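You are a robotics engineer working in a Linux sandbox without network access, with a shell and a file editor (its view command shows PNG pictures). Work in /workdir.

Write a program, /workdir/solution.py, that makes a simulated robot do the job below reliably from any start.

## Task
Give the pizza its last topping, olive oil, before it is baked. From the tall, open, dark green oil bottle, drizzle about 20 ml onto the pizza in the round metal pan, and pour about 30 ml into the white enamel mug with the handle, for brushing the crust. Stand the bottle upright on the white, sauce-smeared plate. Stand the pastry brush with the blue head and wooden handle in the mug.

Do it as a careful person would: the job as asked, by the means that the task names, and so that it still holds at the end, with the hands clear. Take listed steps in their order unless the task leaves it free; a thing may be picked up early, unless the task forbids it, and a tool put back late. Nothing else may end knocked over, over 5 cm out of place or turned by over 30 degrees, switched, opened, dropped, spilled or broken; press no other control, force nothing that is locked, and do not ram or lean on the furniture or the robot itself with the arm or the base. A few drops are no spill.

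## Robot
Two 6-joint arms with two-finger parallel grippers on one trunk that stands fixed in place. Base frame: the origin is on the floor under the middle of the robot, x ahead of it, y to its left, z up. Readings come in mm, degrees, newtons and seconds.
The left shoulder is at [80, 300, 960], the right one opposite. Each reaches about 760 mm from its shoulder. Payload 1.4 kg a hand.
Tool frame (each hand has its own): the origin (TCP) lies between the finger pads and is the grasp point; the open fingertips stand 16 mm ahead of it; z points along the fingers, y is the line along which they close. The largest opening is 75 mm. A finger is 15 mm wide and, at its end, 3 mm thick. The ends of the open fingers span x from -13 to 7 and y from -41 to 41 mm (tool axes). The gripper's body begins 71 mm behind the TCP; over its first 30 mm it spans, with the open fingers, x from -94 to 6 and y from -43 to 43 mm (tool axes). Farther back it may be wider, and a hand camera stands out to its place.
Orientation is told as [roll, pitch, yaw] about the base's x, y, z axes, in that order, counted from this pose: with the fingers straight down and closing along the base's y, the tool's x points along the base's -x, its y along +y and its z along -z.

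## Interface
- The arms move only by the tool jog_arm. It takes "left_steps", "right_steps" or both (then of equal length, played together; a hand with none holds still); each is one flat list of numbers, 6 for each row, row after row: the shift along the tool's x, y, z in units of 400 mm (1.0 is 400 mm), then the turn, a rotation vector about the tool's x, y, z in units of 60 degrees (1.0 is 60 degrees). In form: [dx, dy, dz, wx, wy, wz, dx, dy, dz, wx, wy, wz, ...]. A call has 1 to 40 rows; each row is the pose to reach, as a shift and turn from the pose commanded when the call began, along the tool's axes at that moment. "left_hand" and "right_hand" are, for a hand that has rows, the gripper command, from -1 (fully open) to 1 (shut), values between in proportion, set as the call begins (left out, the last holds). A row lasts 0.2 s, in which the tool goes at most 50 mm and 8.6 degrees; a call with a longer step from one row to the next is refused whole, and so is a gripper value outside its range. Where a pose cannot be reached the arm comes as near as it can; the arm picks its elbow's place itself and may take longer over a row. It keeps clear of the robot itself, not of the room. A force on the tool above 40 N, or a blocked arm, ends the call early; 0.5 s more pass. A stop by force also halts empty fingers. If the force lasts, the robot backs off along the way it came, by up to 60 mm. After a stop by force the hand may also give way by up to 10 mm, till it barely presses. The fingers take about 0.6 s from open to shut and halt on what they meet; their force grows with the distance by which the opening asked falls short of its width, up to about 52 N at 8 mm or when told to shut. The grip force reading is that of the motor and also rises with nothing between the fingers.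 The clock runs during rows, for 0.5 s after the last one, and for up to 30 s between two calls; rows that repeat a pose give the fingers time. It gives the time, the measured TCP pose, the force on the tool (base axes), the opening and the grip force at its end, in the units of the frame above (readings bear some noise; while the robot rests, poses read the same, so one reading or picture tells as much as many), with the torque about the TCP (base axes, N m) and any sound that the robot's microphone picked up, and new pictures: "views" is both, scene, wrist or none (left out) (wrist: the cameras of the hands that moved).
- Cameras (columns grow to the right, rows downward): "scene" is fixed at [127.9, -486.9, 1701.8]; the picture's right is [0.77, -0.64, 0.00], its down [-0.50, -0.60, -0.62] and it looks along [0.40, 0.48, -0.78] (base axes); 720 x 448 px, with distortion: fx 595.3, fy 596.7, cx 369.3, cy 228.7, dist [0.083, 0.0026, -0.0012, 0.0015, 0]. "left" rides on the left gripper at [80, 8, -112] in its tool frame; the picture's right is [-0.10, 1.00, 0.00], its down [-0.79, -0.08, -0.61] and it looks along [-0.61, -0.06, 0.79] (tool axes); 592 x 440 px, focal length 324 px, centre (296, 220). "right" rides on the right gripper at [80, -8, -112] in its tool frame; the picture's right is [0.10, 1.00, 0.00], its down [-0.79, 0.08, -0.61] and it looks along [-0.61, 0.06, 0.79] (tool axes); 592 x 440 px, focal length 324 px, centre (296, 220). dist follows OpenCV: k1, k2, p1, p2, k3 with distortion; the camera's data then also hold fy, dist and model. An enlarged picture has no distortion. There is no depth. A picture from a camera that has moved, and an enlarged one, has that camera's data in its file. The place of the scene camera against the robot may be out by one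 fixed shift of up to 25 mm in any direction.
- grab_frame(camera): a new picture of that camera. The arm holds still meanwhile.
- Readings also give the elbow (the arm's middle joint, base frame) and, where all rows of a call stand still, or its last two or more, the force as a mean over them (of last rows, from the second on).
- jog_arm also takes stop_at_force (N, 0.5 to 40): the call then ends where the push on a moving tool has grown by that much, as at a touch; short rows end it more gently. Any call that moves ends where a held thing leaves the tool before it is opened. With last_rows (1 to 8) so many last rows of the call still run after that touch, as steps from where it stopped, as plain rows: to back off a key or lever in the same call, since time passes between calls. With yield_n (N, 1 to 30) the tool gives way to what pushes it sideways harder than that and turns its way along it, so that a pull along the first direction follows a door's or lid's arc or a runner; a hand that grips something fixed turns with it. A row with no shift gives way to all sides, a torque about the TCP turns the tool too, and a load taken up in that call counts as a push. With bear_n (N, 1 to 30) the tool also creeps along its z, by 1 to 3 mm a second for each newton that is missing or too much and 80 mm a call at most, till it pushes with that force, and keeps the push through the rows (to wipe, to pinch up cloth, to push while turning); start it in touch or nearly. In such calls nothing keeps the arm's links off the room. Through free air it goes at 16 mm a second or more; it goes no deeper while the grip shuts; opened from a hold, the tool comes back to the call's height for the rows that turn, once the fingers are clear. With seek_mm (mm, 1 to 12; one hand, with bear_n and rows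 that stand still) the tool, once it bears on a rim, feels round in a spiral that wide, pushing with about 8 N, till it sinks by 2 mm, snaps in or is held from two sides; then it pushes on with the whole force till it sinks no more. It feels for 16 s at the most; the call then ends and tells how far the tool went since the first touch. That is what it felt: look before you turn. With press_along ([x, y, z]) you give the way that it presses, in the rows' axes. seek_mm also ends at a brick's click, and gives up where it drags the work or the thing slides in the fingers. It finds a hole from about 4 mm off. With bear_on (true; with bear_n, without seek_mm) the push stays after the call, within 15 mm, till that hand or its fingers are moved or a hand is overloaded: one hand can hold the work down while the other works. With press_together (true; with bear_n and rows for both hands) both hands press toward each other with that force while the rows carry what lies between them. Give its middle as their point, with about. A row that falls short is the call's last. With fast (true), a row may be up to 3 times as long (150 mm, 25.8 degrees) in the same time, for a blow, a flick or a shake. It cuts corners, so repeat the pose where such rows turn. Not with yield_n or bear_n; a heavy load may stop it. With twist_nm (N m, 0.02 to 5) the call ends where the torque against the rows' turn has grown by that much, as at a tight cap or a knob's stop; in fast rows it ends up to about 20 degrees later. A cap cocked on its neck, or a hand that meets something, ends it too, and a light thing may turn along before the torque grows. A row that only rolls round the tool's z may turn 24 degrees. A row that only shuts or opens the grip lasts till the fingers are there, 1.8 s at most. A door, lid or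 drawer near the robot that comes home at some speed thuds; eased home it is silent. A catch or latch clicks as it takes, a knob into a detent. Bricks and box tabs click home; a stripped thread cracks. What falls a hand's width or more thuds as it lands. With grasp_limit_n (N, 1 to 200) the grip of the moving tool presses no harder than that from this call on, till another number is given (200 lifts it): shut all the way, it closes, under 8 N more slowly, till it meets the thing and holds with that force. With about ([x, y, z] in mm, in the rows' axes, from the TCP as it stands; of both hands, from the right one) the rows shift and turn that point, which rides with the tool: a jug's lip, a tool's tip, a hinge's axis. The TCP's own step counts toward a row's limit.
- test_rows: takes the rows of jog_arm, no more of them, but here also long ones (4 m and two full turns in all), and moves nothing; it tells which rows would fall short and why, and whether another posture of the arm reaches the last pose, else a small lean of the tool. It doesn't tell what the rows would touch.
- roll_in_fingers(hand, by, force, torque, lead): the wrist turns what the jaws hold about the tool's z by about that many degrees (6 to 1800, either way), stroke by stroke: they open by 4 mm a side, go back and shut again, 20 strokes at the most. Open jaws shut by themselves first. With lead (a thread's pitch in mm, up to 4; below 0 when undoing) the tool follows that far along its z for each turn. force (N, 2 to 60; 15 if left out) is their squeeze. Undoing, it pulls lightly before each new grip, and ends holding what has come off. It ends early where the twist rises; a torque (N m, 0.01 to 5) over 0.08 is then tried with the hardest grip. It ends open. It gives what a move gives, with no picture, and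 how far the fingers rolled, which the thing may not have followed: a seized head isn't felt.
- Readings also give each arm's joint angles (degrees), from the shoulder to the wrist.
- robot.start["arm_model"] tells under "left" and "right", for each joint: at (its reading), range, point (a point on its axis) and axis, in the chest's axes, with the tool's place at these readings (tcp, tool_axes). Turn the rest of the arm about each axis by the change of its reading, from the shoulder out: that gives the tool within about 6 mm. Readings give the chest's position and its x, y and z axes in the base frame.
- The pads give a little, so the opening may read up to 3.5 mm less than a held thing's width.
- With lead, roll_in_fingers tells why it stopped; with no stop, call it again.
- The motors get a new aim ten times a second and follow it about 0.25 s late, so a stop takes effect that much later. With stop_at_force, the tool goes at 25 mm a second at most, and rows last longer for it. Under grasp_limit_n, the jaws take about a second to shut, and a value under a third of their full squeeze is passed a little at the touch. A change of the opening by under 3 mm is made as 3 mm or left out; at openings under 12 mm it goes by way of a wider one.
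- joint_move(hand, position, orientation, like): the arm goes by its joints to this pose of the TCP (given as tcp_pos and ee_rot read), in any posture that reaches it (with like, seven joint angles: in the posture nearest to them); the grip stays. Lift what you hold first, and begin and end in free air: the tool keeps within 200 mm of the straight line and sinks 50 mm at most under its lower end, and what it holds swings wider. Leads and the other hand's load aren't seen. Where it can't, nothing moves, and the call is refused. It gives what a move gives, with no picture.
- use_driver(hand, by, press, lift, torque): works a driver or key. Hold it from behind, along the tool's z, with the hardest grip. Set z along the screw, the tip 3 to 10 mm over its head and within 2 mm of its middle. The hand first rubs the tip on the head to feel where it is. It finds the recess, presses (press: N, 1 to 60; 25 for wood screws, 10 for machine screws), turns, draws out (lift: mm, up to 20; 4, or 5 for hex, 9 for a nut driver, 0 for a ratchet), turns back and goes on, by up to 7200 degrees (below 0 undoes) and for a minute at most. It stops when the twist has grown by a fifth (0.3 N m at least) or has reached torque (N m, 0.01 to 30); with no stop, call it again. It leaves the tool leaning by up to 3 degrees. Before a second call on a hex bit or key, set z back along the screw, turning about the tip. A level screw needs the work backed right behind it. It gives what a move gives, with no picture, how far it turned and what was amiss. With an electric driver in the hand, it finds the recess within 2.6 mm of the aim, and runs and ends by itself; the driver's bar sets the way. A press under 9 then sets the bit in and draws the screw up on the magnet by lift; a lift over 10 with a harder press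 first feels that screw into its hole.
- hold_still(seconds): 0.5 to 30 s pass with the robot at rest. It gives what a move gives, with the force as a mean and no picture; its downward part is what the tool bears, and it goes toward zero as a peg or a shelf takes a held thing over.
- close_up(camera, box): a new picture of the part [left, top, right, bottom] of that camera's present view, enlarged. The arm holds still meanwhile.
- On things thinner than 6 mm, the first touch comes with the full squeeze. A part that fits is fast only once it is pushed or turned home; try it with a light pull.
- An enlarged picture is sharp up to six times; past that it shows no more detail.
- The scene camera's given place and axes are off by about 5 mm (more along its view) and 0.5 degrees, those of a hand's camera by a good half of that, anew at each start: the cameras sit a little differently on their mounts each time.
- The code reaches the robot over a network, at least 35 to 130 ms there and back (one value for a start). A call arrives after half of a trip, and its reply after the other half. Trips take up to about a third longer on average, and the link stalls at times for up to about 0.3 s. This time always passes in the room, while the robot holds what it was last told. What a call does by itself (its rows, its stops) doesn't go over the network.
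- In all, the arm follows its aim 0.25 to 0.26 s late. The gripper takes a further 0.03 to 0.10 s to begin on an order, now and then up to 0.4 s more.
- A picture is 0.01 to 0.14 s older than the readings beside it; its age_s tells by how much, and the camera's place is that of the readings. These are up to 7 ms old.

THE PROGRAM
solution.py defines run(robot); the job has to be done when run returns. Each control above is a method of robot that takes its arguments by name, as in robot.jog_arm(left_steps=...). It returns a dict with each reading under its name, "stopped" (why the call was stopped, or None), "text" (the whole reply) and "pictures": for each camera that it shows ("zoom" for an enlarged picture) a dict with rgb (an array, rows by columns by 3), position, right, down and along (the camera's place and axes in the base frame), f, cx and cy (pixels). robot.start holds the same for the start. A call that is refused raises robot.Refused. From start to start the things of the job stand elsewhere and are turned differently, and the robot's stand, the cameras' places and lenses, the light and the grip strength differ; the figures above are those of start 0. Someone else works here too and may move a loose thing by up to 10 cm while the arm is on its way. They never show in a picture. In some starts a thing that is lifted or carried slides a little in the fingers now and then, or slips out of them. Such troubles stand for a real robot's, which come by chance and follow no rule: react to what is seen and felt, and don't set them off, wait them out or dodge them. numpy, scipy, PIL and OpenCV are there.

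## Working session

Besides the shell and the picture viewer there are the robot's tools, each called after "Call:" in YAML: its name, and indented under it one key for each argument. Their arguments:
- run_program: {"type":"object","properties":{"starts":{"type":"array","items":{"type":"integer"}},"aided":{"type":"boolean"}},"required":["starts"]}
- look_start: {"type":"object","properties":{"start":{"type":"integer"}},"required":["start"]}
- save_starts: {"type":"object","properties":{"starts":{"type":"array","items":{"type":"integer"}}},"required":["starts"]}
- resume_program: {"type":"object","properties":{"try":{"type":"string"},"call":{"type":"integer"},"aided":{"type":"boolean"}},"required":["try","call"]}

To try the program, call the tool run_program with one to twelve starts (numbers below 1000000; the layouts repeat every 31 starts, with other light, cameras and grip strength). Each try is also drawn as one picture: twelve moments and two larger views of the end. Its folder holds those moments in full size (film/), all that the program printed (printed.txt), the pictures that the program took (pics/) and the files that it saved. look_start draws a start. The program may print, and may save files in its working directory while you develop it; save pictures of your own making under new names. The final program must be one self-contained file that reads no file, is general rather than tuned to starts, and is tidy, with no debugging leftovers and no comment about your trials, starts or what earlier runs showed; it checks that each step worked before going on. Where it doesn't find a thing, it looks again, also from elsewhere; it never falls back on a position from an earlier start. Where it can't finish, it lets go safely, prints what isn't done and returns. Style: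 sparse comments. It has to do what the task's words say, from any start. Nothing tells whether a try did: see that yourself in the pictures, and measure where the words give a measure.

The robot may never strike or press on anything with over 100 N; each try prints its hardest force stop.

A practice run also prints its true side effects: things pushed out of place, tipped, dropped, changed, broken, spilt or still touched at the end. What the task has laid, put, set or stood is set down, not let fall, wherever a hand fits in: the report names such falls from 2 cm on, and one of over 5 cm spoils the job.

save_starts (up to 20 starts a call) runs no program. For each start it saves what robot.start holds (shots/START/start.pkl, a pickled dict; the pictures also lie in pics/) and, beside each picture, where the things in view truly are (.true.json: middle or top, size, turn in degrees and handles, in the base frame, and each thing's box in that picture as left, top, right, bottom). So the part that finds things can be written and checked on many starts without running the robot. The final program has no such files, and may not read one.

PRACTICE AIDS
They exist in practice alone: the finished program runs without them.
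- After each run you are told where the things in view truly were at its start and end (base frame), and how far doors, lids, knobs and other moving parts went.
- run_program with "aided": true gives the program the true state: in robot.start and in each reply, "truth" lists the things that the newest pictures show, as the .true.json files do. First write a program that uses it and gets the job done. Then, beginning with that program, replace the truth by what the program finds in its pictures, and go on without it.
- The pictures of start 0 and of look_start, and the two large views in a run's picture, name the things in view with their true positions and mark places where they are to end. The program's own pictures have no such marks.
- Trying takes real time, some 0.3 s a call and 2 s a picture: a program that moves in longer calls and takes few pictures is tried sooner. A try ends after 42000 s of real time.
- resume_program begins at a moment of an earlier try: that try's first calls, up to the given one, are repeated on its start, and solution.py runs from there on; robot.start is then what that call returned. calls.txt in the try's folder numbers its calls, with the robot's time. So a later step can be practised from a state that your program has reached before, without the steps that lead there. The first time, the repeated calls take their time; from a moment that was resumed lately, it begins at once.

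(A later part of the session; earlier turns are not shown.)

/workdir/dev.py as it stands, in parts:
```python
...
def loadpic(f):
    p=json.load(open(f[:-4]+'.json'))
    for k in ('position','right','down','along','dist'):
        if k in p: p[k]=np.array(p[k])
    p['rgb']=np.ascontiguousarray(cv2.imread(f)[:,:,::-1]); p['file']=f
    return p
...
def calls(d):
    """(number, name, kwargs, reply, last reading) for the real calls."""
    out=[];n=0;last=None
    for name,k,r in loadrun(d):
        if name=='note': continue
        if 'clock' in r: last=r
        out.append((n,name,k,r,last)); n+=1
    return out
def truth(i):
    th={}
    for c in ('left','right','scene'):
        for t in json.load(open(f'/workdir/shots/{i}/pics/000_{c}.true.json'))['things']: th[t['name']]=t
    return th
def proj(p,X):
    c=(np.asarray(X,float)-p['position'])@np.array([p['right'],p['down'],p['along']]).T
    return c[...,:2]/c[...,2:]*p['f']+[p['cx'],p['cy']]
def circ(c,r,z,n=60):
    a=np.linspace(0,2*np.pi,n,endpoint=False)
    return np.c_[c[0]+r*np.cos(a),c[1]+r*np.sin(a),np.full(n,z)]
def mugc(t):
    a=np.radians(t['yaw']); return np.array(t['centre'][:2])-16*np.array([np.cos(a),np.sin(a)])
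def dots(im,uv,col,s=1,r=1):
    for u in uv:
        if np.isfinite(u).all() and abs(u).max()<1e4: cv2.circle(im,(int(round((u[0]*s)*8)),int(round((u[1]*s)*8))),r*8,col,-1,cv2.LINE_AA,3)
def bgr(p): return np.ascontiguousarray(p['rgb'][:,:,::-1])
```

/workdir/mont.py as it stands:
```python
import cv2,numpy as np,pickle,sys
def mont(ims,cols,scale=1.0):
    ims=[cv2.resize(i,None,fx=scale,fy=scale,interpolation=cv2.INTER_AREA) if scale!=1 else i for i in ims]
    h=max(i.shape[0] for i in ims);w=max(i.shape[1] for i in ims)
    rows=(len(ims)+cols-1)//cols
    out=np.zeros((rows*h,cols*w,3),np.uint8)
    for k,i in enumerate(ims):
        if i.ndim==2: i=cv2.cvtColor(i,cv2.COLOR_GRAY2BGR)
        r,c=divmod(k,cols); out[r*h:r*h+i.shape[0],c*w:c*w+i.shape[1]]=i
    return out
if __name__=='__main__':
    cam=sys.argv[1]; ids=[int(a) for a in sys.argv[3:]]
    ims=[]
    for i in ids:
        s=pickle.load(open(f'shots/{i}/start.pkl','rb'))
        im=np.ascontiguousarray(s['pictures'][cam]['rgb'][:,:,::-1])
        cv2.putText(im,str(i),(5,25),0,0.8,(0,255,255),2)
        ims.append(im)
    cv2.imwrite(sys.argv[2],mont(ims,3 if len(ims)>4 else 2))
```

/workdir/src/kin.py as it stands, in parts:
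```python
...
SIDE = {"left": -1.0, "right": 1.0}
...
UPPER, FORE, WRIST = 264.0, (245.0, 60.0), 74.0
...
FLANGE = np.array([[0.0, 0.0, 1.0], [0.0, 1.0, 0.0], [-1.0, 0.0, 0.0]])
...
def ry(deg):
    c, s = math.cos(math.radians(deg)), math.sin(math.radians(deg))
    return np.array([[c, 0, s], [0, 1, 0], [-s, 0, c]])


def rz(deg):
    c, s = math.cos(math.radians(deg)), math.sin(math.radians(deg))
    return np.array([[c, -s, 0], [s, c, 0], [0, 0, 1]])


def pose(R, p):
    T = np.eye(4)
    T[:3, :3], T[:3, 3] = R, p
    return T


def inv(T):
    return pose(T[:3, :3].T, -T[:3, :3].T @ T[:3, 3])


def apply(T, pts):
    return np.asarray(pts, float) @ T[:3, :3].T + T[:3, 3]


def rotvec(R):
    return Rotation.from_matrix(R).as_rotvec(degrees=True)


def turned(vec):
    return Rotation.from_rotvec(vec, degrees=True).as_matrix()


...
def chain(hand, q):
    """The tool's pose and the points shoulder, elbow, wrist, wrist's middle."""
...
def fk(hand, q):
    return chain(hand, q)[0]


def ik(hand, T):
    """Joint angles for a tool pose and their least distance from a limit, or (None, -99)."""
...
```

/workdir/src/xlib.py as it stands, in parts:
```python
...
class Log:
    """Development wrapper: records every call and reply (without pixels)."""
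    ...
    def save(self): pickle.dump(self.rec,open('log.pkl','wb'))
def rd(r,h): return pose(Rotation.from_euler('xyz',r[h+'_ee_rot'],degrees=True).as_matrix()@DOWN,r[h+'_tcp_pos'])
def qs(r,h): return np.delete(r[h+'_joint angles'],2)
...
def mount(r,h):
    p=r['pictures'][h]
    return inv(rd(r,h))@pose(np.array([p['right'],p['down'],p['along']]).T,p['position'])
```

View /workdir/v/a.png

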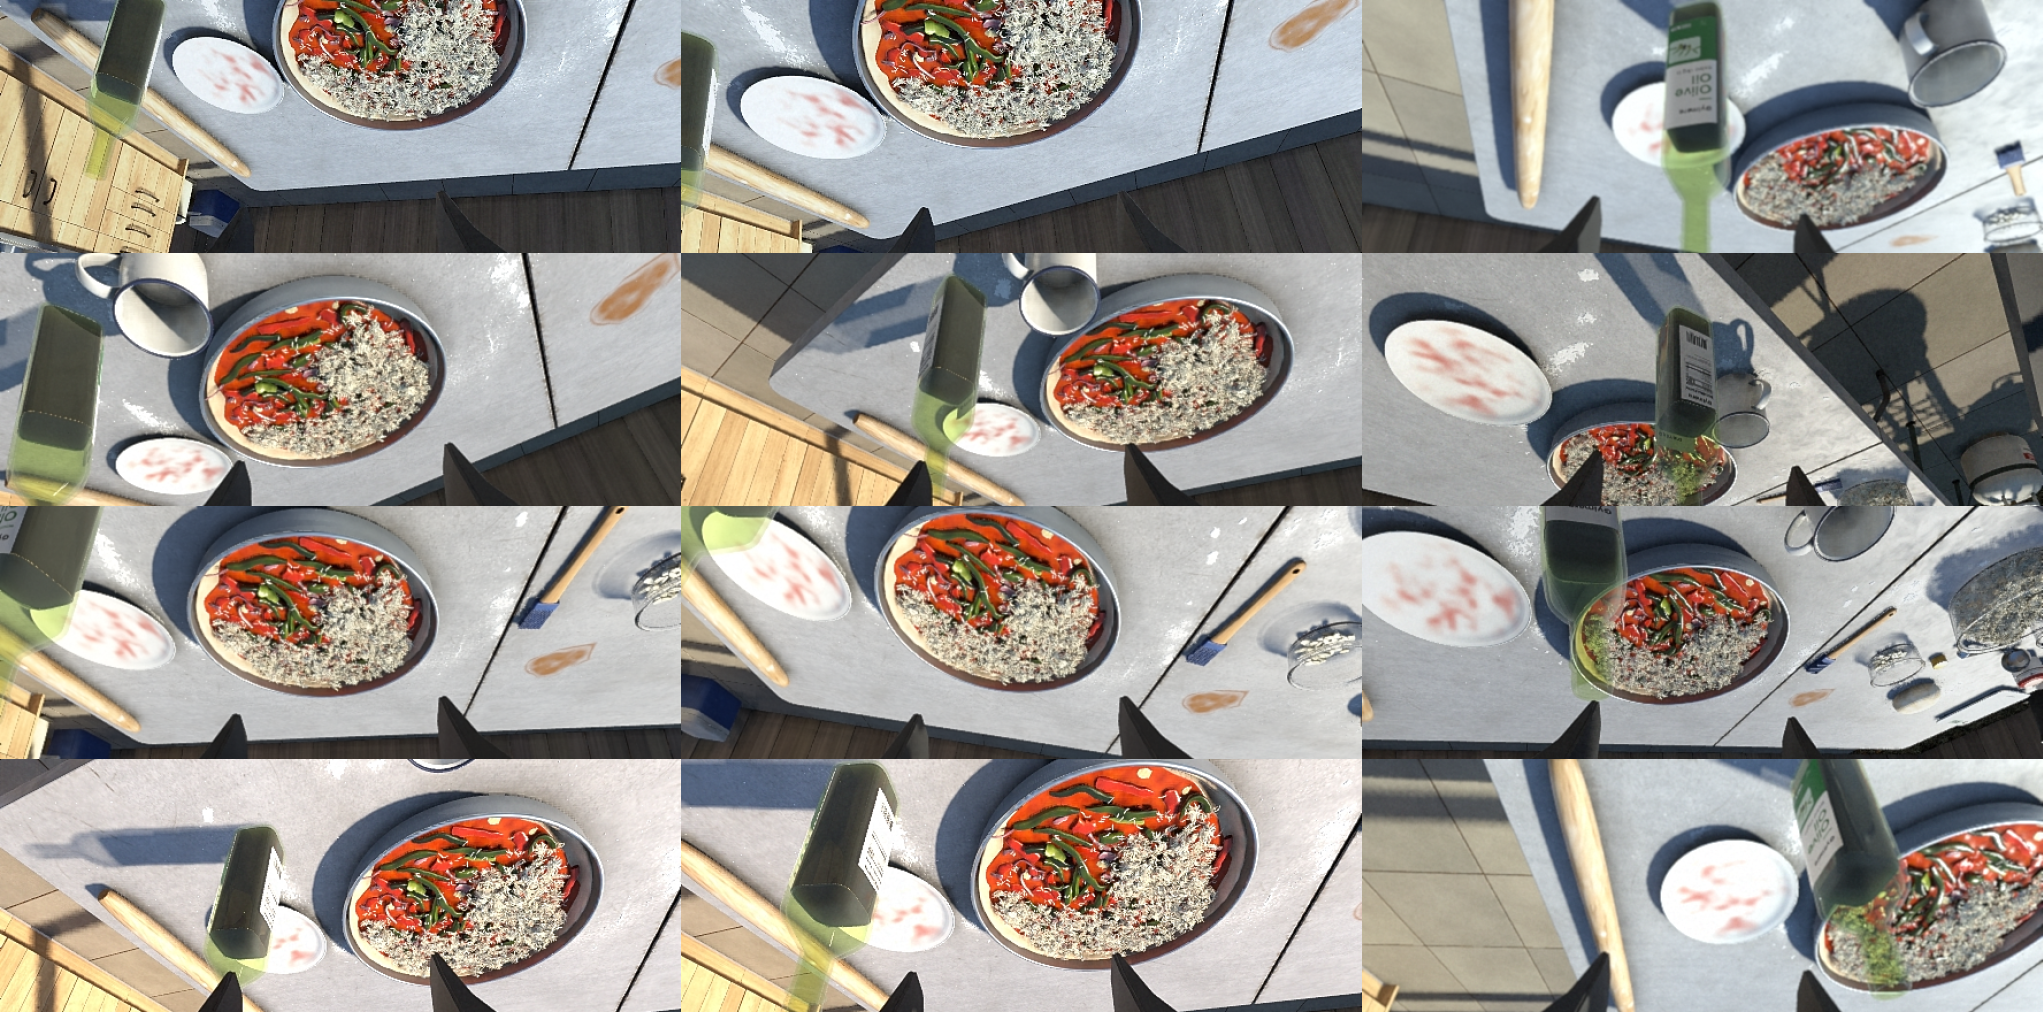

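```bash
cd /workdir; cat >> dev.py <<'E'
def picsof(d):
    """Pictures of a run in order, each with the reading that went before it."""
    fs=sorted(glob.glob(d+'/pics/*.png')); out=[]
    used=set()
    for n,name,k,r,last in calls(d):
        for c,p in r['pictures'].items():
            for f in fs:
                if f in used or not f.endswith('_'+c+'.png'): continue
                used.add(f); break
            else: continue
            out.append(dict(file=f,cam=k.get('camera',c),kind=c,last=last,n=n,reply=r,kw=k))
    return out
E
cat > t3.py <<'E'
from dev import *
from kin import *
import itertools
def fingers(h,w,f,cx,cy):
    m=np.ones((h,w),np.uint8)
    P=np.array([[45,340],[190,160],[228,160],[228,300],[365,300],[365,160],[400,160],[560,320],[592,440],[0,440]],float)
    P=(P-[296,220])/324.4*f+[cx,cy]
    cv2.fillPoly(m,[P.astype(np.int32)],0); return m
def samp(img,uv):
    sh=uv.shape[:-1]; u=uv.reshape(-1,1,2).astype(np.float32)
    o=[cv2.remap(img,u[i:i+30000],None,cv2.INTER_LINEAR,borderValue=0) for i in range(0,len(u),30000)]
    return np.concatenate(o).reshape(sh+img.shape[2:])
def pr(p,T,X):
    c=apply(inv(T),X); return c[:,:2]/np.maximum(c[:,2:],1)*p['f']+[p['cx'],p['cy']]
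def fit(p,th):
    T=pose(np.array([p['right'],p['down'],p['along']]).T,p['position'])
    g=np.log(p['rgb'].astype(np.float32).mean(2)+15); h,w=g.shape
    mask=fingers(h,w,p['f'],p['cx'],p['cy']).astype(np.float32); mask[:3]=0;mask[:,:3]=0;mask[:,-3:]=0
    cs=[circ(th['pizza pan']['centre'],179,784.5,120),circ(th['side plate']['centre'],99,759,60),circ(mugc(th['enamel mug']),41,818.5,50)]
    X=np.vstack(cs); X2=np.vstack([np.roll(c,-1,0)-np.roll(c,1,0) for c in cs])*0.05+X
    kind=np.concatenate([np.full(len(c),i) for i,c in enumerate(cs)])
    gs=cv2.GaussianBlur(g,(0,0),1.0); gx=cv2.Sobel(gs,-1,1,0)/8; gy=cv2.Sobel(gs,-1,0,1)/8
    mag=np.hypot(gx,gy)+1e-6; a=mag/(mag+0.03)
    c2=cv2.GaussianBlur(a*(gx*gx-gy*gy)/mag**2,(0,0),1.5)*mask; s2=cv2.GaussianBlur(a*2*gx*gy/mag**2,(0,0),1.5)*mask
    CS=np.dstack([c2,s2])
    def nrm(T):
        u=pr(p,T,X); t=pr(p,T,X2)-u; t/=np.linalg.norm(t,axis=1,keepdims=True)+1e-9
        return u,np.c_[t[:,1],-t[:,0]]
    def score(T):
        u,n=nrm(T); v=samp(CS,u)
        return (v[:,0]*(n[:,0]**2-n[:,1]**2)+v[:,1]*2*n[:,0]*n[:,1]).sum()
    W=apply(T,[0,-140,-30.])  # about the wrist
    def mv(x): 
        R=T[:3,:3]@turned(x[:3])@T[:3,:3].T
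        return pose(R@T[:3,:3],T[:3,3]+x[3:]+np.cross(np.radians(T[:3,:3]@x[:3]),T[:3,3]-np.array([200,0,1200.]))*0)
    c=[(score(mv(np.array([a,b,r,0,0,0.]))),a,b,r) for a in np.arange(-9,9.1,.6) for b in np.arange(-7,7.1,.6) for r in (-4,-2,0,2,4)]
    c.sort(reverse=True); best=[]
    from scipy.optimize import minimize
    for s,a,b,r in c[:8]:
        o=minimize(lambda y:-score(mv(y*[1,1,1,6,6,6])),[a,b,r,0,0,0],method='Powell',options=dict(xtol=.03,ftol=1e-3)); best.append((o.fun,list(o.x*[1,1,1,6,6,6])))
    x=np.array(min(best)[1])
    for rng in (4,3,2):
        u,n=nrm(mv(x)); d=np.arange(-rng-2,rng+2.01,.25)
        P=samp(cv2.GaussianBlur(g,(0,0),.7),u[:,None]+n[:,None]*d[None,:,None]); ok=samp(mask,u)>0.99
        ridge=P[:,8:-8]-(P[:,:-16]+P[:,16:])/2; step=P[:,6:-10]-P[:,10:-6]
        out=np.sign(((pr(p,mv(x),np.vstack([np.tile(c.mean(0),(len(c),1)) for c in cs]))-u)*n).sum(1))*-1
        r=np.where(kind[:,None]==0,ridge,np.where(kind[:,None]==1,step*out[:,None],-ridge))
        k=r.argmax(1); wt=np.clip(r.max(1)/0.1,0,1)*ok*(k>0)*(k<r.shape[1]-1); tgt=u+n*d[8:-8][k][:,None]
        o=least_squares(lambda y:np.r_[wt*((pr(p,mv(y),X)-tgt)*n).sum(1),y[3:]/40],x,loss='cauchy',f_scale=.5); x=o.x
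    res=o.fun[:-3]; good=(wt>.5)&(abs(res)<.7)
    return T,mv(x),x,[int(good[kind==i].sum()) for i in range(3)],pr(p,mv(x),X)
out=[];ims=[]
for st in (0,1,3,19):
    th=truth(st)
    for e in picsof(f'runs/004_start{st}'):
        if e['cam']=='scene' or e['n']==0: continue
        p=loadpic(e['file']); T0,T,x,n,uv=fit(p,th)
        q=np.delete(e['last'][e['cam']+'_joint angles'],2)
        out.append(dict(st=st,hand=e['cam'],q=q,T0=T0,T=T,n=n,file=e['file']))
        if st<2: print(st,e['cam'],q,x,n)
        im=bgr(p)[:220].copy(); dots(im,uv,(0,255,0)); ims.append(im)
pickle.dump(out,open('v/fits.pkl','wb'))
cv2.imwrite('v/a.png',mont(ims[::6],4,.8))
E
time python3 t3.py
```

```text
0 left [ 21.9   2.7  71.9  74.8  81.9 -15.6] [ -5.6   1.2  -0.5  -9.7 -10.1  -7.8] [52, 45, 24]
0 left [13.5  2.9 78.3 67.  84.4  2.7] [-4.7 -1.3 -2.   5.7  0.5 -0.4] [85, 53, 0]
0 left [22.1  2.5 62.9 81.  86.5  7.8] [-4.6 -1.3 -2.5  5.6 -1.6  0.8] [79, 55, 0]
0 left [16.5  8.4 61.8 83.2 95.  12.5] [-4.5 -1.6 -3.2  5.6 -0.1 -3.6] [90, 52, 0]
0 left [12.3 18.5 58.8 74.2 88.7 11.9] [-4.2 -1.8 -2.6  6.2  2.1 -2.9] [74, 30, 0]
0 left [  6.   21.5  54.6  80.5  73.1 -37.1] [-5.2  1.5  0.6 -5.2 -1.  -7.3] [63, 42, 23]
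0 left [35.7 11.4 62.  80.2 97.5 30.3] [-3.5 -1.9 -3.9 -0.6 -6.1  0.6] [88, 49, 0]
0 left [32.5 10.3 68.4 75.8 96.4 12.4] [-4.4 -1.  -3.1 -0.1 -5.8 -3.4] [90, 46, 6]
0 left [12.1  7.1 69.  73.8 74.3 -9.5] [-4.8 -0.8 -0.8  6.1 -0.8 -1.7] [70, 55, 0]
0 left [ -9.   16.9  59.8  82.1  76.9 -11.1] [-5.1  0.1 -0.9 -1.  -3.8 -1.8] [82, 37, 0]
0 left [ 27.5  18.6  54.2  77.6 102.4   6.6] [-4.5 -0.3 -3.2 -0.6 -6.7 -1.8] [59, 54, 0]
0 left [12.   6.4 67.1 74.7 88.6  2.3] [-4.7 -1.1 -2.3  8.1  0.9 -1.2] [81, 47, 0]
0 right [ 8.3 12.7 61.6 81.1 79.8  1.2] [-0.1  0.4 -2.6  9.6  4.6 -4.2] [98, 26, 0]
0 right [23.5  0.4 74.1 80.6 95.5 14.2] [-0.8  1.2 -2.2 12.  -0.6 -6.1] [91, 25, 8]
0 right [  4.   14.5  63.4  74.7  87.2 -19.7] [ 0.3 -0.3 -2.5  3.2 11.3 -1.8] [85, 25, 8]
0 right [17.  16.3 58.7 77.1 94.1  7.9] [-0.2  0.7 -2.3 10.6  1.5 -3.7] [90, 26, 0]
0 right [ -1.7   8.1  72.7  70.4  90.  -10. ] [ 0.1  0.3 -2.3  8.7  4.2 -2.3] [45, 25, 0]
0 right [ -7.9  -2.4  66.8  82.6  86.1 -14.8] [ 0.1 -0.2 -2.6  3.2 11.3  0.9] [85, 25, 3]
0 right [-18.8  -4.3  86.   74.8  68.5 -31.1] [ 0.6  0.2 -2.5  7.3  6.9 -1.4] [84, 29, 24]
0 right [ 35.9  -5.1  84.4  76.  101.2  32.5] [-0.9  0.9 -2.4 12.   1.6 -7.7] [89, 13, 5]
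0 right [  2.1 -15.5  82.6  79.5  82.3  -0.2] [-0.4  0.7 -2.5 11.9 -0.3 -5.3] [96, 27, 3]
0 right [ -6.6   7.5  65.7  80.6  91.  -12.5] [ 0.   0.6 -2.3  9.4  4.1 -3.1] [41, 30, 0]
0 right [ 11.2   4.2  74.1  72.2  84.7 -22.7] [ 0.2 -0.  -2.6  5.7 11.5 -4.4] [98, 13, 22]
0 right [ 20.5  -6.2  84.3  70.2 101.4  15. ] [-0.4  0.8 -2.3 10.3  2.2 -3.5] [97, 24, 0]
1 left [18.7 -5.1 80.5 80.7 92.  19. ] [-1.6 -1.  -3.7 10.6 -2.  -1.4] [75, 43, 17]
1 left [22.7 -5.6 83.6 75.6 87.  -7. ] [-2.9 -0.4 -2.8  7.2 -5.2 -4.5] [89, 35, 15]
1 left [  6.1  11.5  68.   73.3  87.3 -25.3] [-3.4  0.2 -2.3 10.1 -2.9 -8.2] [86, 25, 15]
1 left [ 30.   19.4  55.2  81.3  75.9 -11.7] [-3.3 -1.5 -2.2 11.8  0.2 -8.8] [43, 38, 0]
1 left [ 32.5   3.2  73.3  72.7 105.9   7.5] [-2.4 -0.7 -4.1  6.4 -1.6 -5.8] [83, 44, 5]
1 left [12.7 19.6 51.6 76.  91.   1.2] [-2.3 -0.5 -3.2  9.7 -3.5 -1.9] [68, 51, 0]
1 left [24.   6.2 66.5 76.8 81.2 -8.4] [-3.4 -0.5 -2.6  5.5 -0.6 -7.5] [68, 41, 4]
1 left [ 7.1 -7.5 83.8 75.5 91.8  6.6] [-2.5 -1.  -3.3 10.9 -0.9 -4.1] [82, 43, 7]
1 left [ 7.   3.9 66.4 81.6 91.2 -1.5] [ -2.3   0.2  -3.    6.3 -11.6   1.8] [84, 55, 5]
1 left [ 12.6 -11.5  90.   77.7  72.2 -47.4] [ -4.1   1.9  -0.2   4.9 -15.7 -23.1] [42, 33, 34]
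1 left [20.5 -3.5 77.8 78.9 81.2 -9.3] [-3.1 -0.4 -2.6  7.5 -4.5 -4.5] [86, 55, 17]
1 left [16.  10.9 64.8 76.7 82.7 -3.8] [-3.  -1.  -2.6  7.5 -1.8 -6.9] [90, 42, 7]
1 right [ 44.4  17.4  58.   83.3  85.9 -21.2] [ 4.5 -1.9  1.4  0.6  7.8 -5.9] [68, 3, 28]
1 right [11.3 -9.  86.1 70.2 94.8 15.4] [ 3.5 -2.7 -0.7  2.2 10.   2.3] [53, 46, 14]
1 right [27.4  7.7 72.4 70.2 81.8  4.8] [ 4.1 -2.8  0.7  4.5  2.   3.9] [68, 45, 20]
1 right [16.8 12.5 65.3 71.  84.   3.7] [ 4.2 -2.4  0.6  3.6  5.4  2.7] [85, 46, 14]
1 right [ 41.1  18.1  61.4  69.1 104.8  27.8] [ 3.  -2.1 -1.4  7.3 -4.  -1.1] [89, 54, 9]
1 right [ 43.9   5.7  64.2  83.7 108.9  10.5] [ 3.6 -1.5 -1.   8.1 -1.3  1.8] [71, 47, 22]
1 right [ 16.9 -12.5  90.9  74.5  73.9 -20.8] [ 4.5 -1.4  2.2  1.2  3.2  5.8] [63, 51, 23]
1 right [ 10.7  -9.9  80.6  77.4  79.7 -19.4] [ 4.3 -1.1  1.9  1.5  6.5  2.9] [68, 51, 26]
1 right [ -2.3   3.4  73.3  80.5  72.7 -11.9] [ 4.3 -1.9  1.7  4.1  8.7  4.5] [70, 39, 19]
1 right [ 8.8 -2.4 79.8 73.6 97.7 20.5] [ 3.5 -2.3 -0.8  6.5  4.2  3.3] [51, 48, 0]
1 right [ 31.    8.2  72.   69.6 104.6   1. ] [ 4.  -1.1 -0.3  5.6  0.9  1.9] [72, 46, 18]
1 right [ 27.2  15.2  63.4  75.8  74.  -40.3] [ 4.  -0.5  2.8 -2.5  3.5 -2.1] [101, 0, 21]
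real	1m28.886s
user	1m26.496s
sys	0m0.639s
```

```bash
cd /workdir; cat > t4.py <<'E'
from dev import *
from kin import *
np.set_printoptions(precision=2)
F=pickle.load(open('v/fits.pkl','rb'))
for st in (0,1,3,19):
  for h in SIDE:
    G=[f for f in F if f['st']==st and f['hand']==h and f['n'][0]>50 and f['n'][1]+f['n'][2]>25]
    def res(x,raw=False):
        o=[]
        for f in G:
            X=inv(fk(h,f['q']))@f['T0']
            T=fk(h,f['q']+x[:6])@X@pose(turned(x[6:9]),x[9:12])
            E=inv(T)@f['T']
            o.append(np.r_[rotvec(E[:3,:3]),E[:3,3]])
        o=np.array(o)
        if raw: return o
        return np.r_[(o/[.3,.3,.3,2.5,2.5,2.5]).ravel(),x[:6]/3,x[6:9]/.3,x[9:]/2]
    o=least_squares(res,np.zeros(12),loss='soft_l1')
    r=res(o.x,True)
    print(st,h,len(G),o.x,'med',np.median(abs(r),0))
E
python3 t4.py
```

```text
0 left 12 [-0.84 -2.1   2.19 -4.67 -2.66  0.78 -0.1  -0.03  0.01 -0.79 -0.93 -0.74] med [0.15 0.28 0.09 3.77 1.49 2.41]
0 right 8 [ 0.92 -0.96  1.3  -1.15  1.61 -1.16  0.33  0.03 -0.08  1.86  2.19 10.2 ] med [0.11 0.37 0.06 3.38 0.51 2.21]
1 left 10 [-1.07 -0.01  0.56 -2.92 -3.1   1.16 -0.05 -0.02 -0.08  0.85  0.24  0.47] med [0.11 0.16 0.08 1.66 2.07 1.61]
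1 right 11 [ 0.09  2.48 -2.75  4.2   1.63  1.58  0.16  0.01  0.03 -0.02  1.25  5.82] med [0.06 0.24 0.08 3.42 1.18 1.36]
3 left 12 [ 0.5   0.25 -0.55 -0.19  1.   -0.65 -0.03  0.06  0.13 -1.15  1.26  9.44] med [0.14 0.23 0.11 2.92 1.02 0.87]
3 right 10 [ 0.1  -0.04 -0.6  -0.23 -0.77 -1.05  0.13 -0.09 -0.25  3.66  0.43  1.16] med [0.11 0.15 0.06 0.92 0.6  1.91]
19 left 11 [-0.11  0.83 -0.25  2.28 -0.09 -3.56  0.01  0.11  0.    5.54  2.23 14.71] med [0.2  0.36 0.12 3.36 1.8  1.74]
19 right 9 [-0.31  2.88 -1.8   3.35  1.11  1.02 -0.07 -0.04  0.02 -0.71  4.2   6.48] med [0.06 0.17 0.06 1.43 0.56 0.93]
```

```bash
cd /workdir; cat > t4.py <<'E'
from dev import *
from kin import *
np.set_printoptions(precision=1)
F=pickle.load(open('v/fits.pkl','rb'))
for st in (0,1,19):
  for h in SIDE:
    G=[f for f in F if f['st']==st and f['hand']==h and f['n'][0]>50 and f['n'][1]+f['n'][2]>25]
    print(st,h)
    for f in G[:7]:
        M=fk(h,f['q']); X=inv(M)@f['T0']; T=f['T']@inv(X)
        print('  ',f['q'],'dp',T[:3,3]-M[:3,3],'rb',rotvec(T[:3,:3]@M[:3,:3].T),'rt',rotvec(M[:3,:3].T@T[:3,:3]),'dq',ik(h,T)[0]-f['q'])
E
python3 t4.py
```

```text
0 left
   [ 21.9   2.7  71.9  74.8  81.9 -15.6] dp [ -5.2 -11.8   5. ] rb [-4.  -4.   0.9] rt [-0.1 -5.6 -1.1] dq [ 1.6 -5.2  6.4 -6.9 -0.4  3.2]
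   [13.5  2.9 78.3 67.  84.4  2.7] dp [ 8.4 -3.  10.4] rb [-3.7 -3.7 -0.3] rt [ 2.7 -4.5 -0.7] dq [-1.3 -1.7  1.3 -4.1 -3.2  0.2]
   [22.1  2.5 62.9 81.  86.5  7.8] dp [ 7.9 -5.1 11.6] rb [-4.3 -3.2 -0.1] rt [ 3.  -4.3 -1.1] dq [-1.3 -1.4  0.9 -4.  -3.1  0.5]
   [16.5  8.4 61.8 83.2 95.  12.5] dp [ 9.5 -4.8  6.4] rb [-4.1 -4.  -0.2] rt [ 3.6 -4.2 -1.5] dq [-1.3 -2.4  2.9 -5.5 -3.3  0.1]
   [12.3 18.5 58.8 74.2 88.7 11.9] dp [ 9.7 -1.9  6.8] rb [-3.6 -3.8 -0.3] rt [ 3.4 -3.9 -1. ] dq [-1.3 -2.2  3.1 -5.4 -3.2  0.1]
   [  6.   21.5  54.6  80.5  73.1 -37.1] dp [-0.  -3.   4.5] rb [-3.4 -4.2  0.8] rt [-1.  -5.3 -0.5] dq [-0.8 -5.6  8.4 -7.7 -2.7  1.3]
   [35.7 11.4 62.  80.2 97.5 30.3] dp [  2.2 -10.6   8.8] rb [-4.9 -2.6  0.2] rt [ 4.2 -3.1 -1.9] dq [ 0.1 -2.7  2.9 -5.  -2.   1.5]
0 right
   [ 8.3 12.7 61.6 81.1 79.8  1.2] dp [ 9.6  5.4 -3.9] rb [-1.9 -0.9  1.5] rt [ 1.2 -0.2 -2.3] dq [ 1.5  1.8 -1.4 -0.8  1.9 -0.8]
   [23.5  0.4 74.1 80.6 95.5 14.2] dp [12.2  2.4 -4.5] rb [-1.2 -1.1  2.1] rt [ 0.3 -0.8 -2.5] dq [ 0.1  1.5 -0.1 -2.1  0.5 -2.4]
   [  4.   14.5  63.4  74.7  87.2 -19.7] dp [ 3.3 10.3 -2.4] rb [-2.3 -0.7  0.8] rt [ 1.7  0.1 -1.8] dq [ 2.7  0.1  0.7 -1.4  2.9  0.6]
   [17.  16.3 58.7 77.1 94.1  7.9] dp [10.4  2.9 -3.3] rb [-1.7 -0.5  1.6] rt [ 0.8 -0.3 -2.2] dq [ 0.6  2.3 -2.2 -0.3  1.2 -1.7]
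   [ -7.9  -2.4  66.8  82.6  86.1 -14.8] dp [ 3.3 10.6  0.9] rb [-2.5 -0.3  0.7] rt [ 1.7 -0.1 -1.9] dq [ 4.  -0.1  0.2 -0.8  3.8  1.4]
   [-18.8  -4.3  86.   74.8  68.5 -31.1] dp [ 6.7  6.9 -2.8] rb [-2.3 -0.4  1.1] rt [ 1.4  0.5 -2.1] dq [ 3.  -0.2  0.8 -2.1  2.7  1. ]
   [  2.1 -15.5  82.6  79.5  82.3  -0.2] dp [11.8  1.2 -4.4] rb [-2.  -0.9  1.4] rt [ 0.9 -0.5 -2.4] dq [ 1.4  1.1  0.6 -2.4  1.7 -1.1]
1 left
   [18.7 -5.1 80.5 80.7 92.  19. ] dp [12.3 -4.6  2.2] rb [-3.9 -1.2  1. ] rt [ 3.3 -1.3 -2.3] dq [-2.   0.6 -0.2 -2.7 -3.5  0.5]
   [22.7 -5.6 83.6 75.6 87.  -7. ] dp [ 9.  -8.1  1.9] rb [-3.9 -0.9  0.7] rt [ 2.3 -2.7 -2. ] dq [-1.1  0.2  0.2 -2.8 -3.1  1.2]
   [  6.1  11.5  68.   73.3  87.3 -25.3] dp [12.5 -5.9 -1.1] rb [-3.6 -1.8  0.5] rt [ 1.6 -3.2 -1.9] dq [-0.8  0.7  0.1 -3.  -3.2  1.3]
   [ 32.5   3.2  73.3  72.7 105.9   7.5] dp [ 7.2 -5.1 -0.9] rb [-4.7 -0.7  0.2] rt [ 3.3 -2.1 -2.8] dq [-1.8 -1.1  2.  -3.9 -3.9  0.6]
   [12.7 19.6 51.6 76.  91.   1.2] dp [11.1 -5.5  3.2] rb [-3.7 -1.3  0.5] rt [ 2.6 -2.  -2.2] dq [-0.9  1.  -1.3 -1.8 -3.   1.5]
   [24.   6.2 66.5 76.8 81.2 -8.4] dp [ 6.9 -3.4  0.1] rb [-4.2 -0.9  0.4] rt [ 2.3 -3.2 -1.7] dq [-1.7 -1.3  2.8 -4.2 -3.7  0.7]
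   [ 7.1 -7.5 83.8 75.5 91.8  6.6] dp [13.2 -3.7  1.3] rb [-3.6 -2.2  0.3] rt [ 3.1 -2.2 -2. ] dq [-1.7  0.4  0.3 -3.3 -3.6  0.5]
1 right
   [ 44.4  17.4  58.   83.3  85.9 -21.2] dp [  3.4   0.1 -14.2] rb [-4.   1.6 -2.8] rt [1.1 4.4 2.3] dq [ 0.6  3.6 -2.   2.2  2.7  2.6]
   [11.3 -9.  86.1 70.2 94.8 15.4] dp [-1.2  3.5 -5.4] rb [-1.6  3.5 -2.3] rt [2.9 3.2 1.2] dq [ 1.8  3.2 -2.8  3.8  2.8  3.1]
   [27.4  7.7 72.4 70.2 81.8  4.8] dp [ 3.5 -5.1 -5.6] rb [-2.7  3.5 -2.3] rt [2.2 4.  2.2] dq [-0.4  4.2 -5.   5.1  1.6  1.4]
   [16.8 12.5 65.3 71.  84.   3.7] dp [ 1.4 -0.8 -6.7] rb [-1.9  3.9 -2.2] rt [1.9 4.  2. ] dq [ 0.4  4.4 -5.5  5.2  1.8  1.9]
   [ 41.1  18.1  61.4  69.1 104.8  27.8] dp [ 6.  -9.8 -7.7] rb [-2.7  2.4 -1.6] rt [2.8 2.7 0.2] dq [-1.3  3.3 -3.9  4.2  0.6 -0. ]
   [ 43.9   5.7  64.2  83.7 108.9  10.5] dp [ 7.5 -8.  -4.6] rb [-2.9  2.  -1.9] rt [2.1 3.4 0.2] dq [-1.6  3.4 -3.5  3.6  0.8 -0. ]
   [ 16.9 -12.5  90.9  74.5  73.9 -20.8] dp [ 0.1 -2.1 -4. ] rb [-2.3  4.2 -2. ] rt [0.2 4.5 2.6] dq [ 0.4  3.6 -3.2  3.8  1.9  1.9]
19 left
   [ 4.3 11.3 68.5 70.5 74.  -6.2] dp [  9.4   0.4 -12.1] rb [ 1.9  2.3 -2.5] rt [0.1 3.2 2.2] dq [ 0.4  4.6 -4.1  2.7  0.5 -2.8]
   [22.  31.6 37.2 82.4 92.1 19.6] dp [ 0.  -1.4 -9.4] rb [ 3.4  2.2 -1.9] rt [-2.1  2.6  3. ] dq [ 1.   5.4 -8.   5.7  1.6 -1.9]
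   [47.5 18.7 51.6 84.  97.3 34.1] dp [13.3 13.2 -6.2] rb [ 2.8  0.4 -3.6] rt [-1.   1.5  4.2] dq [-2.6  1.8 -1.6  1.3 -1.1 -6.4]
   [34.1 13.3 57.6 83.4 99.6 39.6] dp [11.9 13.1 -9.8] rb [ 3.2  2.2 -3.2] rt [-1.8  2.4  4.1] dq [-2.6  3.4 -2.9  2.1 -1.1 -6. ]
   [-23.1  21.   53.3  82.4  65.2 -44.5] dp [12.5 -7.7 -8.9] rb [ 0.2  2.1 -2.3] rt [1.9 1.9 1.5] dq [ 2.   4.5 -5.1  2.7  0.8 -0.6]
   [12.8 13.2 62.  77.9 76.2 -3. ] dp [ 14.2   5.9 -13.4] rb [ 1.5  1.5 -3.5] rt [0.7 2.6 3.1] dq [-1.2  4.8 -3.8  2.  -1.  -4.9]
   [ 9.2  6.3 75.3 66.6 88.8 -3. ] dp [10.3 -0.  -8.9] rb [ 2.2  2.7 -2.9] rt [0.2 3.  3.3] dq [ 0.2  4.8 -4.5  2.8  0.2 -3.2]
19 right
   [ 10.4  -2.7  78.2  72.2 100.4  13.1] dp [ 5.6 -5.1 -8.5] rb [-0.7  4.  -1.5] rt [1.7 3.9 0.5] dq [-1.   4.3 -3.6  3.4  0.3  0.4]
   [ -1.9   1.1  73.9  81.4  70.  -17.9] dp [ 4.9  0.3 -7.6] rb [-0.5  4.7 -1.6] rt [-0.1  4.1  2.7] dq [ 0.5  4.5 -3.8  3.4  1.3  1.8]
   [18.3 11.  66.  78.3 94.1 26.3] dp [ 6.7 -5.8 -8.1] rb [-1.9  3.9 -1.6] rt [3.  3.4 0.9] dq [-0.9  5.2 -5.7  4.9  0.8  0.4]
   [ -0.1   4.8  72.4  75.1  76.  -17. ] dp [  5.8  -2.  -11. ] rb [-0.3  4.5 -1.5] rt [-0.2  4.2  2.2] dq [-0.   4.7 -3.9  3.4  0.9  1.2]
   [41.8  1.1 72.5 79.  99.6 27.5] dp [10.5 -7.1 -9.6] rb [-3.6  2.6 -1.9] rt [3.6 3.2 0.5] dq [-1.6  4.2 -3.3  3.4  1.  -0.2]
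   [ 13.   -2.9  83.2  69.9  86.2 -28.3] dp [ 5.3  0.8 -8.5] rb [-1.5  4.1 -2. ] rt [-0.7  4.4  1.7] dq [ 0.5  4.7 -3.9  3.4  1.6  1.9]
   [ 22.2  -7.5  84.2  77.2 102.5   9.1] dp [ 6.9 -2.5 -6.2] rb [-2.2  3.5 -1.8] rt [2.1 4.  0.4] dq [-0.5  4.6 -3.5  3.2  1.2  1. ]
```

```bash
cd /workdir; cat >> dev.py <<'E'
def shot(i,cam='scene'):
    s=pickle.load(open(f'/workdir/shots/{i}/start.pkl','rb')); p=dict(s['pictures'][cam])
    if 'dist' in p:
        K=np.array([[p['f'],0,p['cx']],[0,p['fy'],p['cy']],[0,0,1]]); K2=K.copy();K2[1,1]=p['f']
        p['rgb']=cv2.undistort(p['rgb'],K,np.array(p['dist'],float),None,K2); del p['dist']
    return p,s
E
cat >> src/kin.py <<'E'


def balls(hand, q, gap=75.0):
    """Spheres (x, y, z, r) that cover the arm; the first six are the fingers."""
    T, (shoulder, elbow, wrist, middle) = chain(hand, q)
    g, side = gap / 2, -8.0 * SIDE[hand]
    tool = np.array([[-3, g + 2, 8, 9], [-3, -g - 2, 8, 9], [-12, g + 8, -22, 17], [-12, -g - 8, -22, 17],
                     [-28, g + 10, -52, 26], [-28, -g - 10, -52, 26],
                     [-70, 28, -88, 26], [-70, -28, -88, 26], [-18, 28, -88, 26], [-18, -28, -88, 26],
                     [-44, 0, -130, 40], [-44, 0, -170, 42], [30, side, -120, 14], [55, side, -117, 14],
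                     [86, side, -120, 24]], float)
    up = np.cross(middle - wrist, rz(SIDE[hand] * q[0])[:, 1]) / WRIST
    links = [[*(middle + 50 * up), 42], [*(wrist + 40 * up + 0.5 * (middle - wrist)), 40], [*wrist, 48]]
    links += [[*(elbow + k * (wrist - elbow)), 52] for k in (0.0, 0.25, 0.5, 0.75)]
    links += [[*(shoulder + k * (elbow - shoulder)), 45] for k in (0.25, 0.5, 0.75)]
    return np.vstack([np.c_[apply(T, tool[:, :3]), tool[:, 3]], links])
E
cat > t5.py <<'E'
from dev import *
from kin import *
ims=[]
for i in (3,22,23,35):
    p,s=shot(i); im=bgr(p)
    for h in SIDE:
        for b in balls(h,np.delete(s[h+'_joint angles'],2)):
            z=(b[:3]-p['position'])@p['along']
            if z>100: u=proj(p,b[:3]); cv2.circle(im,(int(u[0]),int(u[1])),int(b[3]*p['f']/z),(0,255,0),1)
    import itertools
    lo,hi=np.array([-110,-400,815.]),np.array([130,400,875.])
    for a in itertools.product((0,1),repeat=3):
        for k in range(3):
            if a[k]==0:
                b=list(a);b[k]=1
                A,B=np.where(a,hi,lo),np.where(b,hi,lo)
                dots(im,proj(p,np.linspace(A,B,30)),(0,0,255))
    dots(im,proj(p,np.linspace([-50,0,870],[-50,0,1600],40)),(255,0,255))
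    ims.append(im)
cv2.imwrite('v/a.png',mont(ims,2))
E
python3 t5.py
```

```text
(no output)
```

View /workdir/v/a.png

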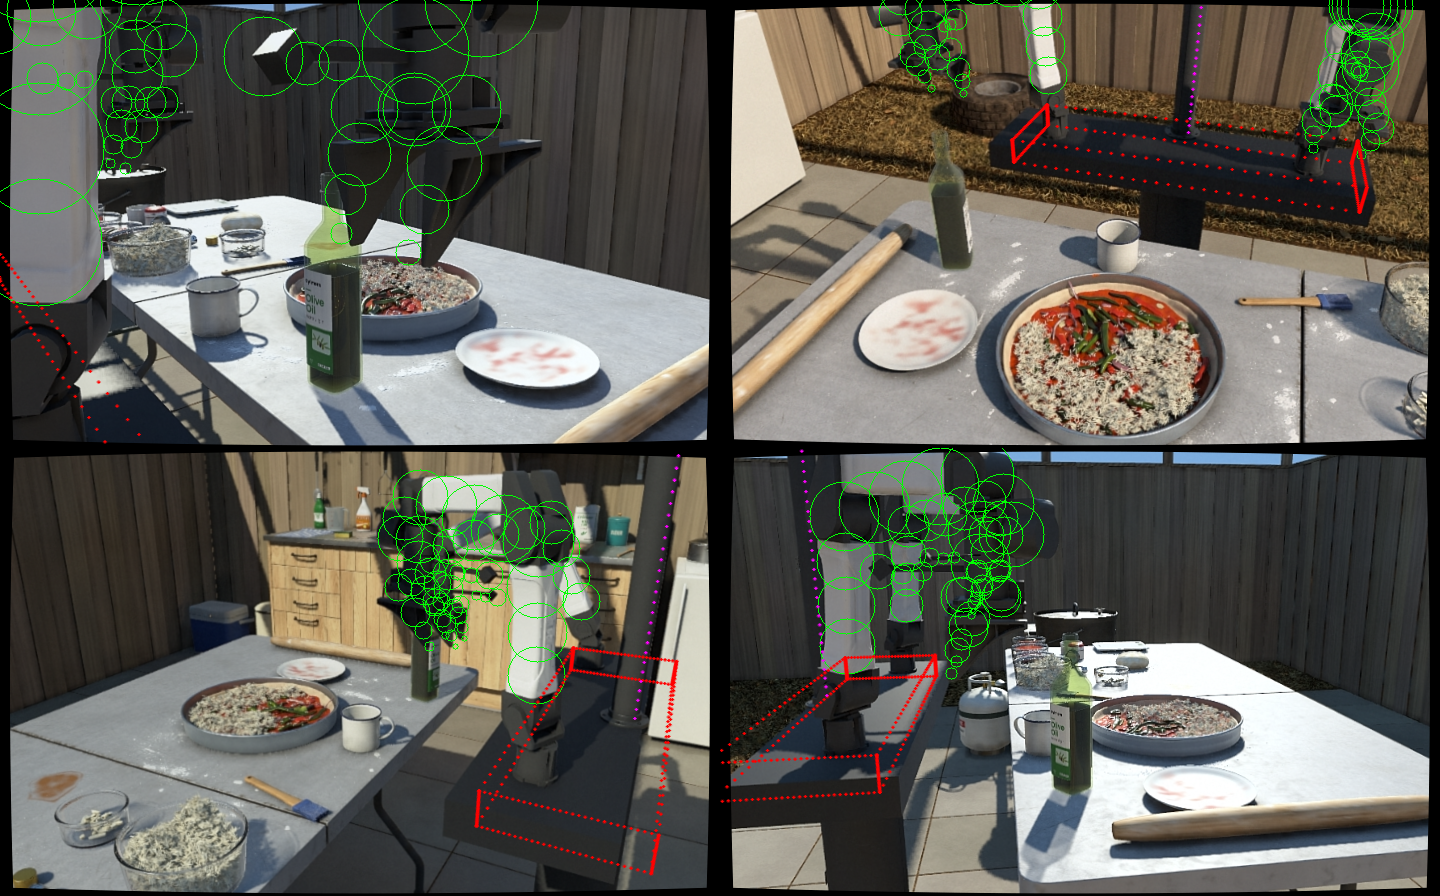

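```bash
cd /workdir; python3 - <<'E'
s=open('src/kin.py').read()
s=s.replace("""[-28, g + 10, -52, 26], [-28, -g - 10, -52, 26],
                     [-70, 28, -88, 26], [-70, -28, -88, 26], [-18, 28, -88, 26], [-18, -28, -88, 26],""","""[-20, g + 14, -56, 26], [-20, -g - 14, -56, 26], [-72, g + 14, -76, 22], [-72, -g - 14, -76, 22],
                     [-70, 20, -94, 26], [-70, -20, -94, 26], [-18, 20, -94, 26], [-18, -20, -94, 26],""")
open('src/kin.py','w').write(s)
E
cat > src/xarm.py <<'E'
class XArm:
    def __init__(s,robot,h):
        s.r=robot; s.h=h; s.cmd=rd(robot.start,h); s.X=mount(robot.start,h)
    def q(s): return qs(s.r.last,s.h)
    def T(s): return rd(s.r.last,s.h)
    def rows(s,Ts,**k):
        r=None
        for i in range(0,len(Ts),40):
            st=[]
            for T in Ts[i:i+40]:
                D=inv(s.cmd)@T; st+=list(D[:3,3]/400)+list(rotvec(D[:3,:3])/60)
            r=s.r.jog_arm(**{s.h+'_steps':[float(v) for v in st]},**k); s.cmd=Ts[i:i+40][-1]
            if r['stopped']: print('stopped',r['stopped']); s.cmd=s.T(); break
        return r
    def line(s,T,mm=30,deg=5,n=1,**k):
        D=inv(s.cmd)@T; v=rotvec(D[:3,:3]); n=max(n,int(np.ceil(max(np.linalg.norm(D[:3,3])/mm,np.linalg.norm(v)/deg))))
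        return s.rows([s.cmd@pose(turned(v*i/n),D[:3,3]*i/n) for i in range(1,n+1)],**k)
    def joints(s,T,mm=35,deg=6,**k):
        q0=ik(s.h,s.cmd)[0]; q1,m=ik(s.h,T)
        if m<0: print('ik!',s.h,q1,m)
        Ts=[fk(s.h,q0+(q1-q0)*t) for t in np.linspace(0,1,41)]
        n=max(max(np.linalg.norm(a[:3,3]-b[:3,3])/mm,np.linalg.norm(rotvec(a[:3,:3].T@b[:3,:3]))/deg) for a,b in zip(Ts,Ts[1:]))
        n=max(1,int(np.ceil(n*40)))
        return s.rows([fk(s.h,q0+(q1-q0)*i/n) for i in range(1,n+1)],**k)
    def grip(s,v,n=5,**k): return s.rows([s.cmd]*n,**{s.h+'_hand':v},**k)
    def err(s):
        M=s.T(); return 'dp %s dr %s F %s gap %s'%(M[:3,3]-s.cmd[:3,3],rotvec(M[:3,:3]@s.cmd[:3,:3].T),s.r.last[s.h+'_ft_force'],s.r.last[s.h+'_finger_gap'])
    def view(s,eye,at,row=100):
        """Tool pose that puts the camera at eye with the point in the given row."""
        d=np.subtract(at,eye); az=math.degrees(math.atan2(d[1],d[0])); el=math.degrees(math.atan2(-d[2],math.hypot(d[0],d[1])))
        R=rz(az)@ry(el+37.7-math.degrees(math.atan((220-row)/324)))@FLANGE
        return pose(R,np.asarray(eye)-R@s.X[:3,3])
    def zoom(s,X,z,dv=(0,0)):
        c=apply(inv(s.T()@s.X),X); u=c[:2]/c[2]*324.4+[296,220]+dv
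        w,h=296/z,220/z; u=np.clip(u,[w,h],[592-w,440-h])
        return s.r.close_up(camera=s.h,box=[int(u[0]-w),int(u[1]-h),int(u[0]+w),int(u[1]+h)])
def tr(robot,name='olive oil bottle'):
    for n,k,r in robot.rec[::-1]:
        for t in r.get('truth',[]):
            if t['name']==name: return t
E
cat > src/x3.py <<'E'
def run(robot):
    robot=Log(robot)
    try: go(robot)
    finally: robot.save()
def go(robot):
    L,R=XArm(robot,'left'),XArm(robot,'right')
    b=tr(robot); c=np.array([*b['centre'][:2],740.])
    B=pose(rz(37),c); G=pose(ry(12)@FLANGE,[0,0,112])
    L.joints(L.view([600,60,1000],c+[0,0,150])); robot.grab_frame(camera='left'); L.zoom(c+[0,0,150],2,(0,-20))
    R.joints(pose(np.eye(3),[0,0,120])@B@pose(np.eye(3),[-110,0,0])@G)
    for d in (-110,-70,-40):
        R.line(B@pose(np.eye(3),[d,0,0])@G,views='wrist'); print(d,R.err())
    R.line(B@G,mm=10,views='wrist'); print(R.err(),tr(robot))
    R.grip(1,views='wrist'); print(R.err(),tr(robot))
    R.line(pose(np.eye(3),[0,0,60])@B@G,mm=10,views='both'); print(R.err(),tr(robot))
    L.zoom(c+[0,0,200],2,(0,-20))
    print(robot.hold_still(seconds=1)['text'])
    print(R.cmd.tolist(),L.cmd.tolist())
E
cat src/kin.py src/xlib.py src/xarm.py src/x3.py > solution.py
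```

```text
(no output)
```

Call:
run_program:
  starts: [0]
  aided: true

```text
start 0: the program crashed; ended at 0 s after 0 calls; force stops 0; side effects: none; picture: runs/005_start0/film.png
truly, at the start (base frame, mm): olive oil bottle middle [521.0, -288.0, 884.0], turned -53.0 degrees; pizza pan middle [691.0, 57.0, 763.0], turned 90.0 degrees; enamel mug middle [405.0, -54.0, 780.0], turned -98.0 degrees; side plate middle [682.0, -250.0, 750.0], turned -179.0 degrees; pastry brush middle [547.0, 371.0, 746.0], turned -113.0 degrees; mug top [407.0, -39.0, 744.0], turned -98.0 degrees; large glass bowl middle [440.0, 580.0, 779.0], turned 90.0 degrees; garlic slice middle [546.0, 111.0, 755.0], turned 90.0 degrees; green pepper strip middle [596.0, 165.0, 761.0], turned 90.0 degrees; red pepper strip middle [587.0, 139.0, 756.0], turned 90.0 degrees; red pepper strip middle [557.0, 92.0, 756.0], turned 90.0 degrees; green pepper strip middle [580.0, 86.0, 759.0], turned 90.0 degrees; green pepper strip middle [553.0, 46.0, 757.0], turned 90.0 degrees
truly, at the end (base frame, mm): olive oil bottle middle [521.0, -288.0, 884.0], turned -53.0 degrees; pizza pan middle [691.0, 57.0, 763.0], turned 90.0 degrees; enamel mug middle [405.0, -54.0, 780.0], turned -98.0 degrees; side plate middle [682.0, -250.0, 750.0], turned -179.0 degrees; pastry brush middle [547.0, 371.0, 746.0], turned -113.0 degrees; mug top [407.0, -39.0, 744.0], turned -98.0 degrees; large glass bowl middle [440.0, 580.0, 779.0], turned 90.0 degrees; garlic slice middle [546.0, 111.0, 755.0], turned 90.0 degrees; green pepper strip middle [596.0, 165.0, 761.0], turned 90.0 degrees; red pepper strip middle [587.0, 139.0, 756.0], turned 90.0 degrees; red pepper strip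 middle [557.0, 92.0, 756.0], turned 90.0 degrees; green pepper strip middle [580.0, 86.0, 759.0], turned 90.0 degrees; green pepper strip middle [553.0, 46.0, 757.0], turned 90.0 degrees
ik! left None -99.0
Traceback (most recent call last):
  File "solution.py", line 199, in run
    try: go(robot)
         ~~^^^^^^^
  File "solution.py", line 205, in go
    L.joints(L.view([600,60,1000],c+[0,0,150])); robot.grab_frame(camera='left'); L.zoom(c+[0,0,150],2,(0,-20))
    ~~~~~~~~^^^^^^^^^^^^^^^^^^^^^^^^^^^^^^^^^^^
  File "solution.py", line 177, in joints
    Ts=[fk(s.h,q0+(q1-q0)*t) for t in np.linspace(0,1,41)]
                   ~~^~~
TypeError: unsupported operand type(s) for -: 'NoneType' and 'float'
```

```bash
cd /workdir; sed -i 's/\[600,60,1000\]/[460,90,980]/' src/x3.py; cat src/kin.py src/xlib.py src/xarm.py src/x3.py > solution.py
```

```text
(no output)
```

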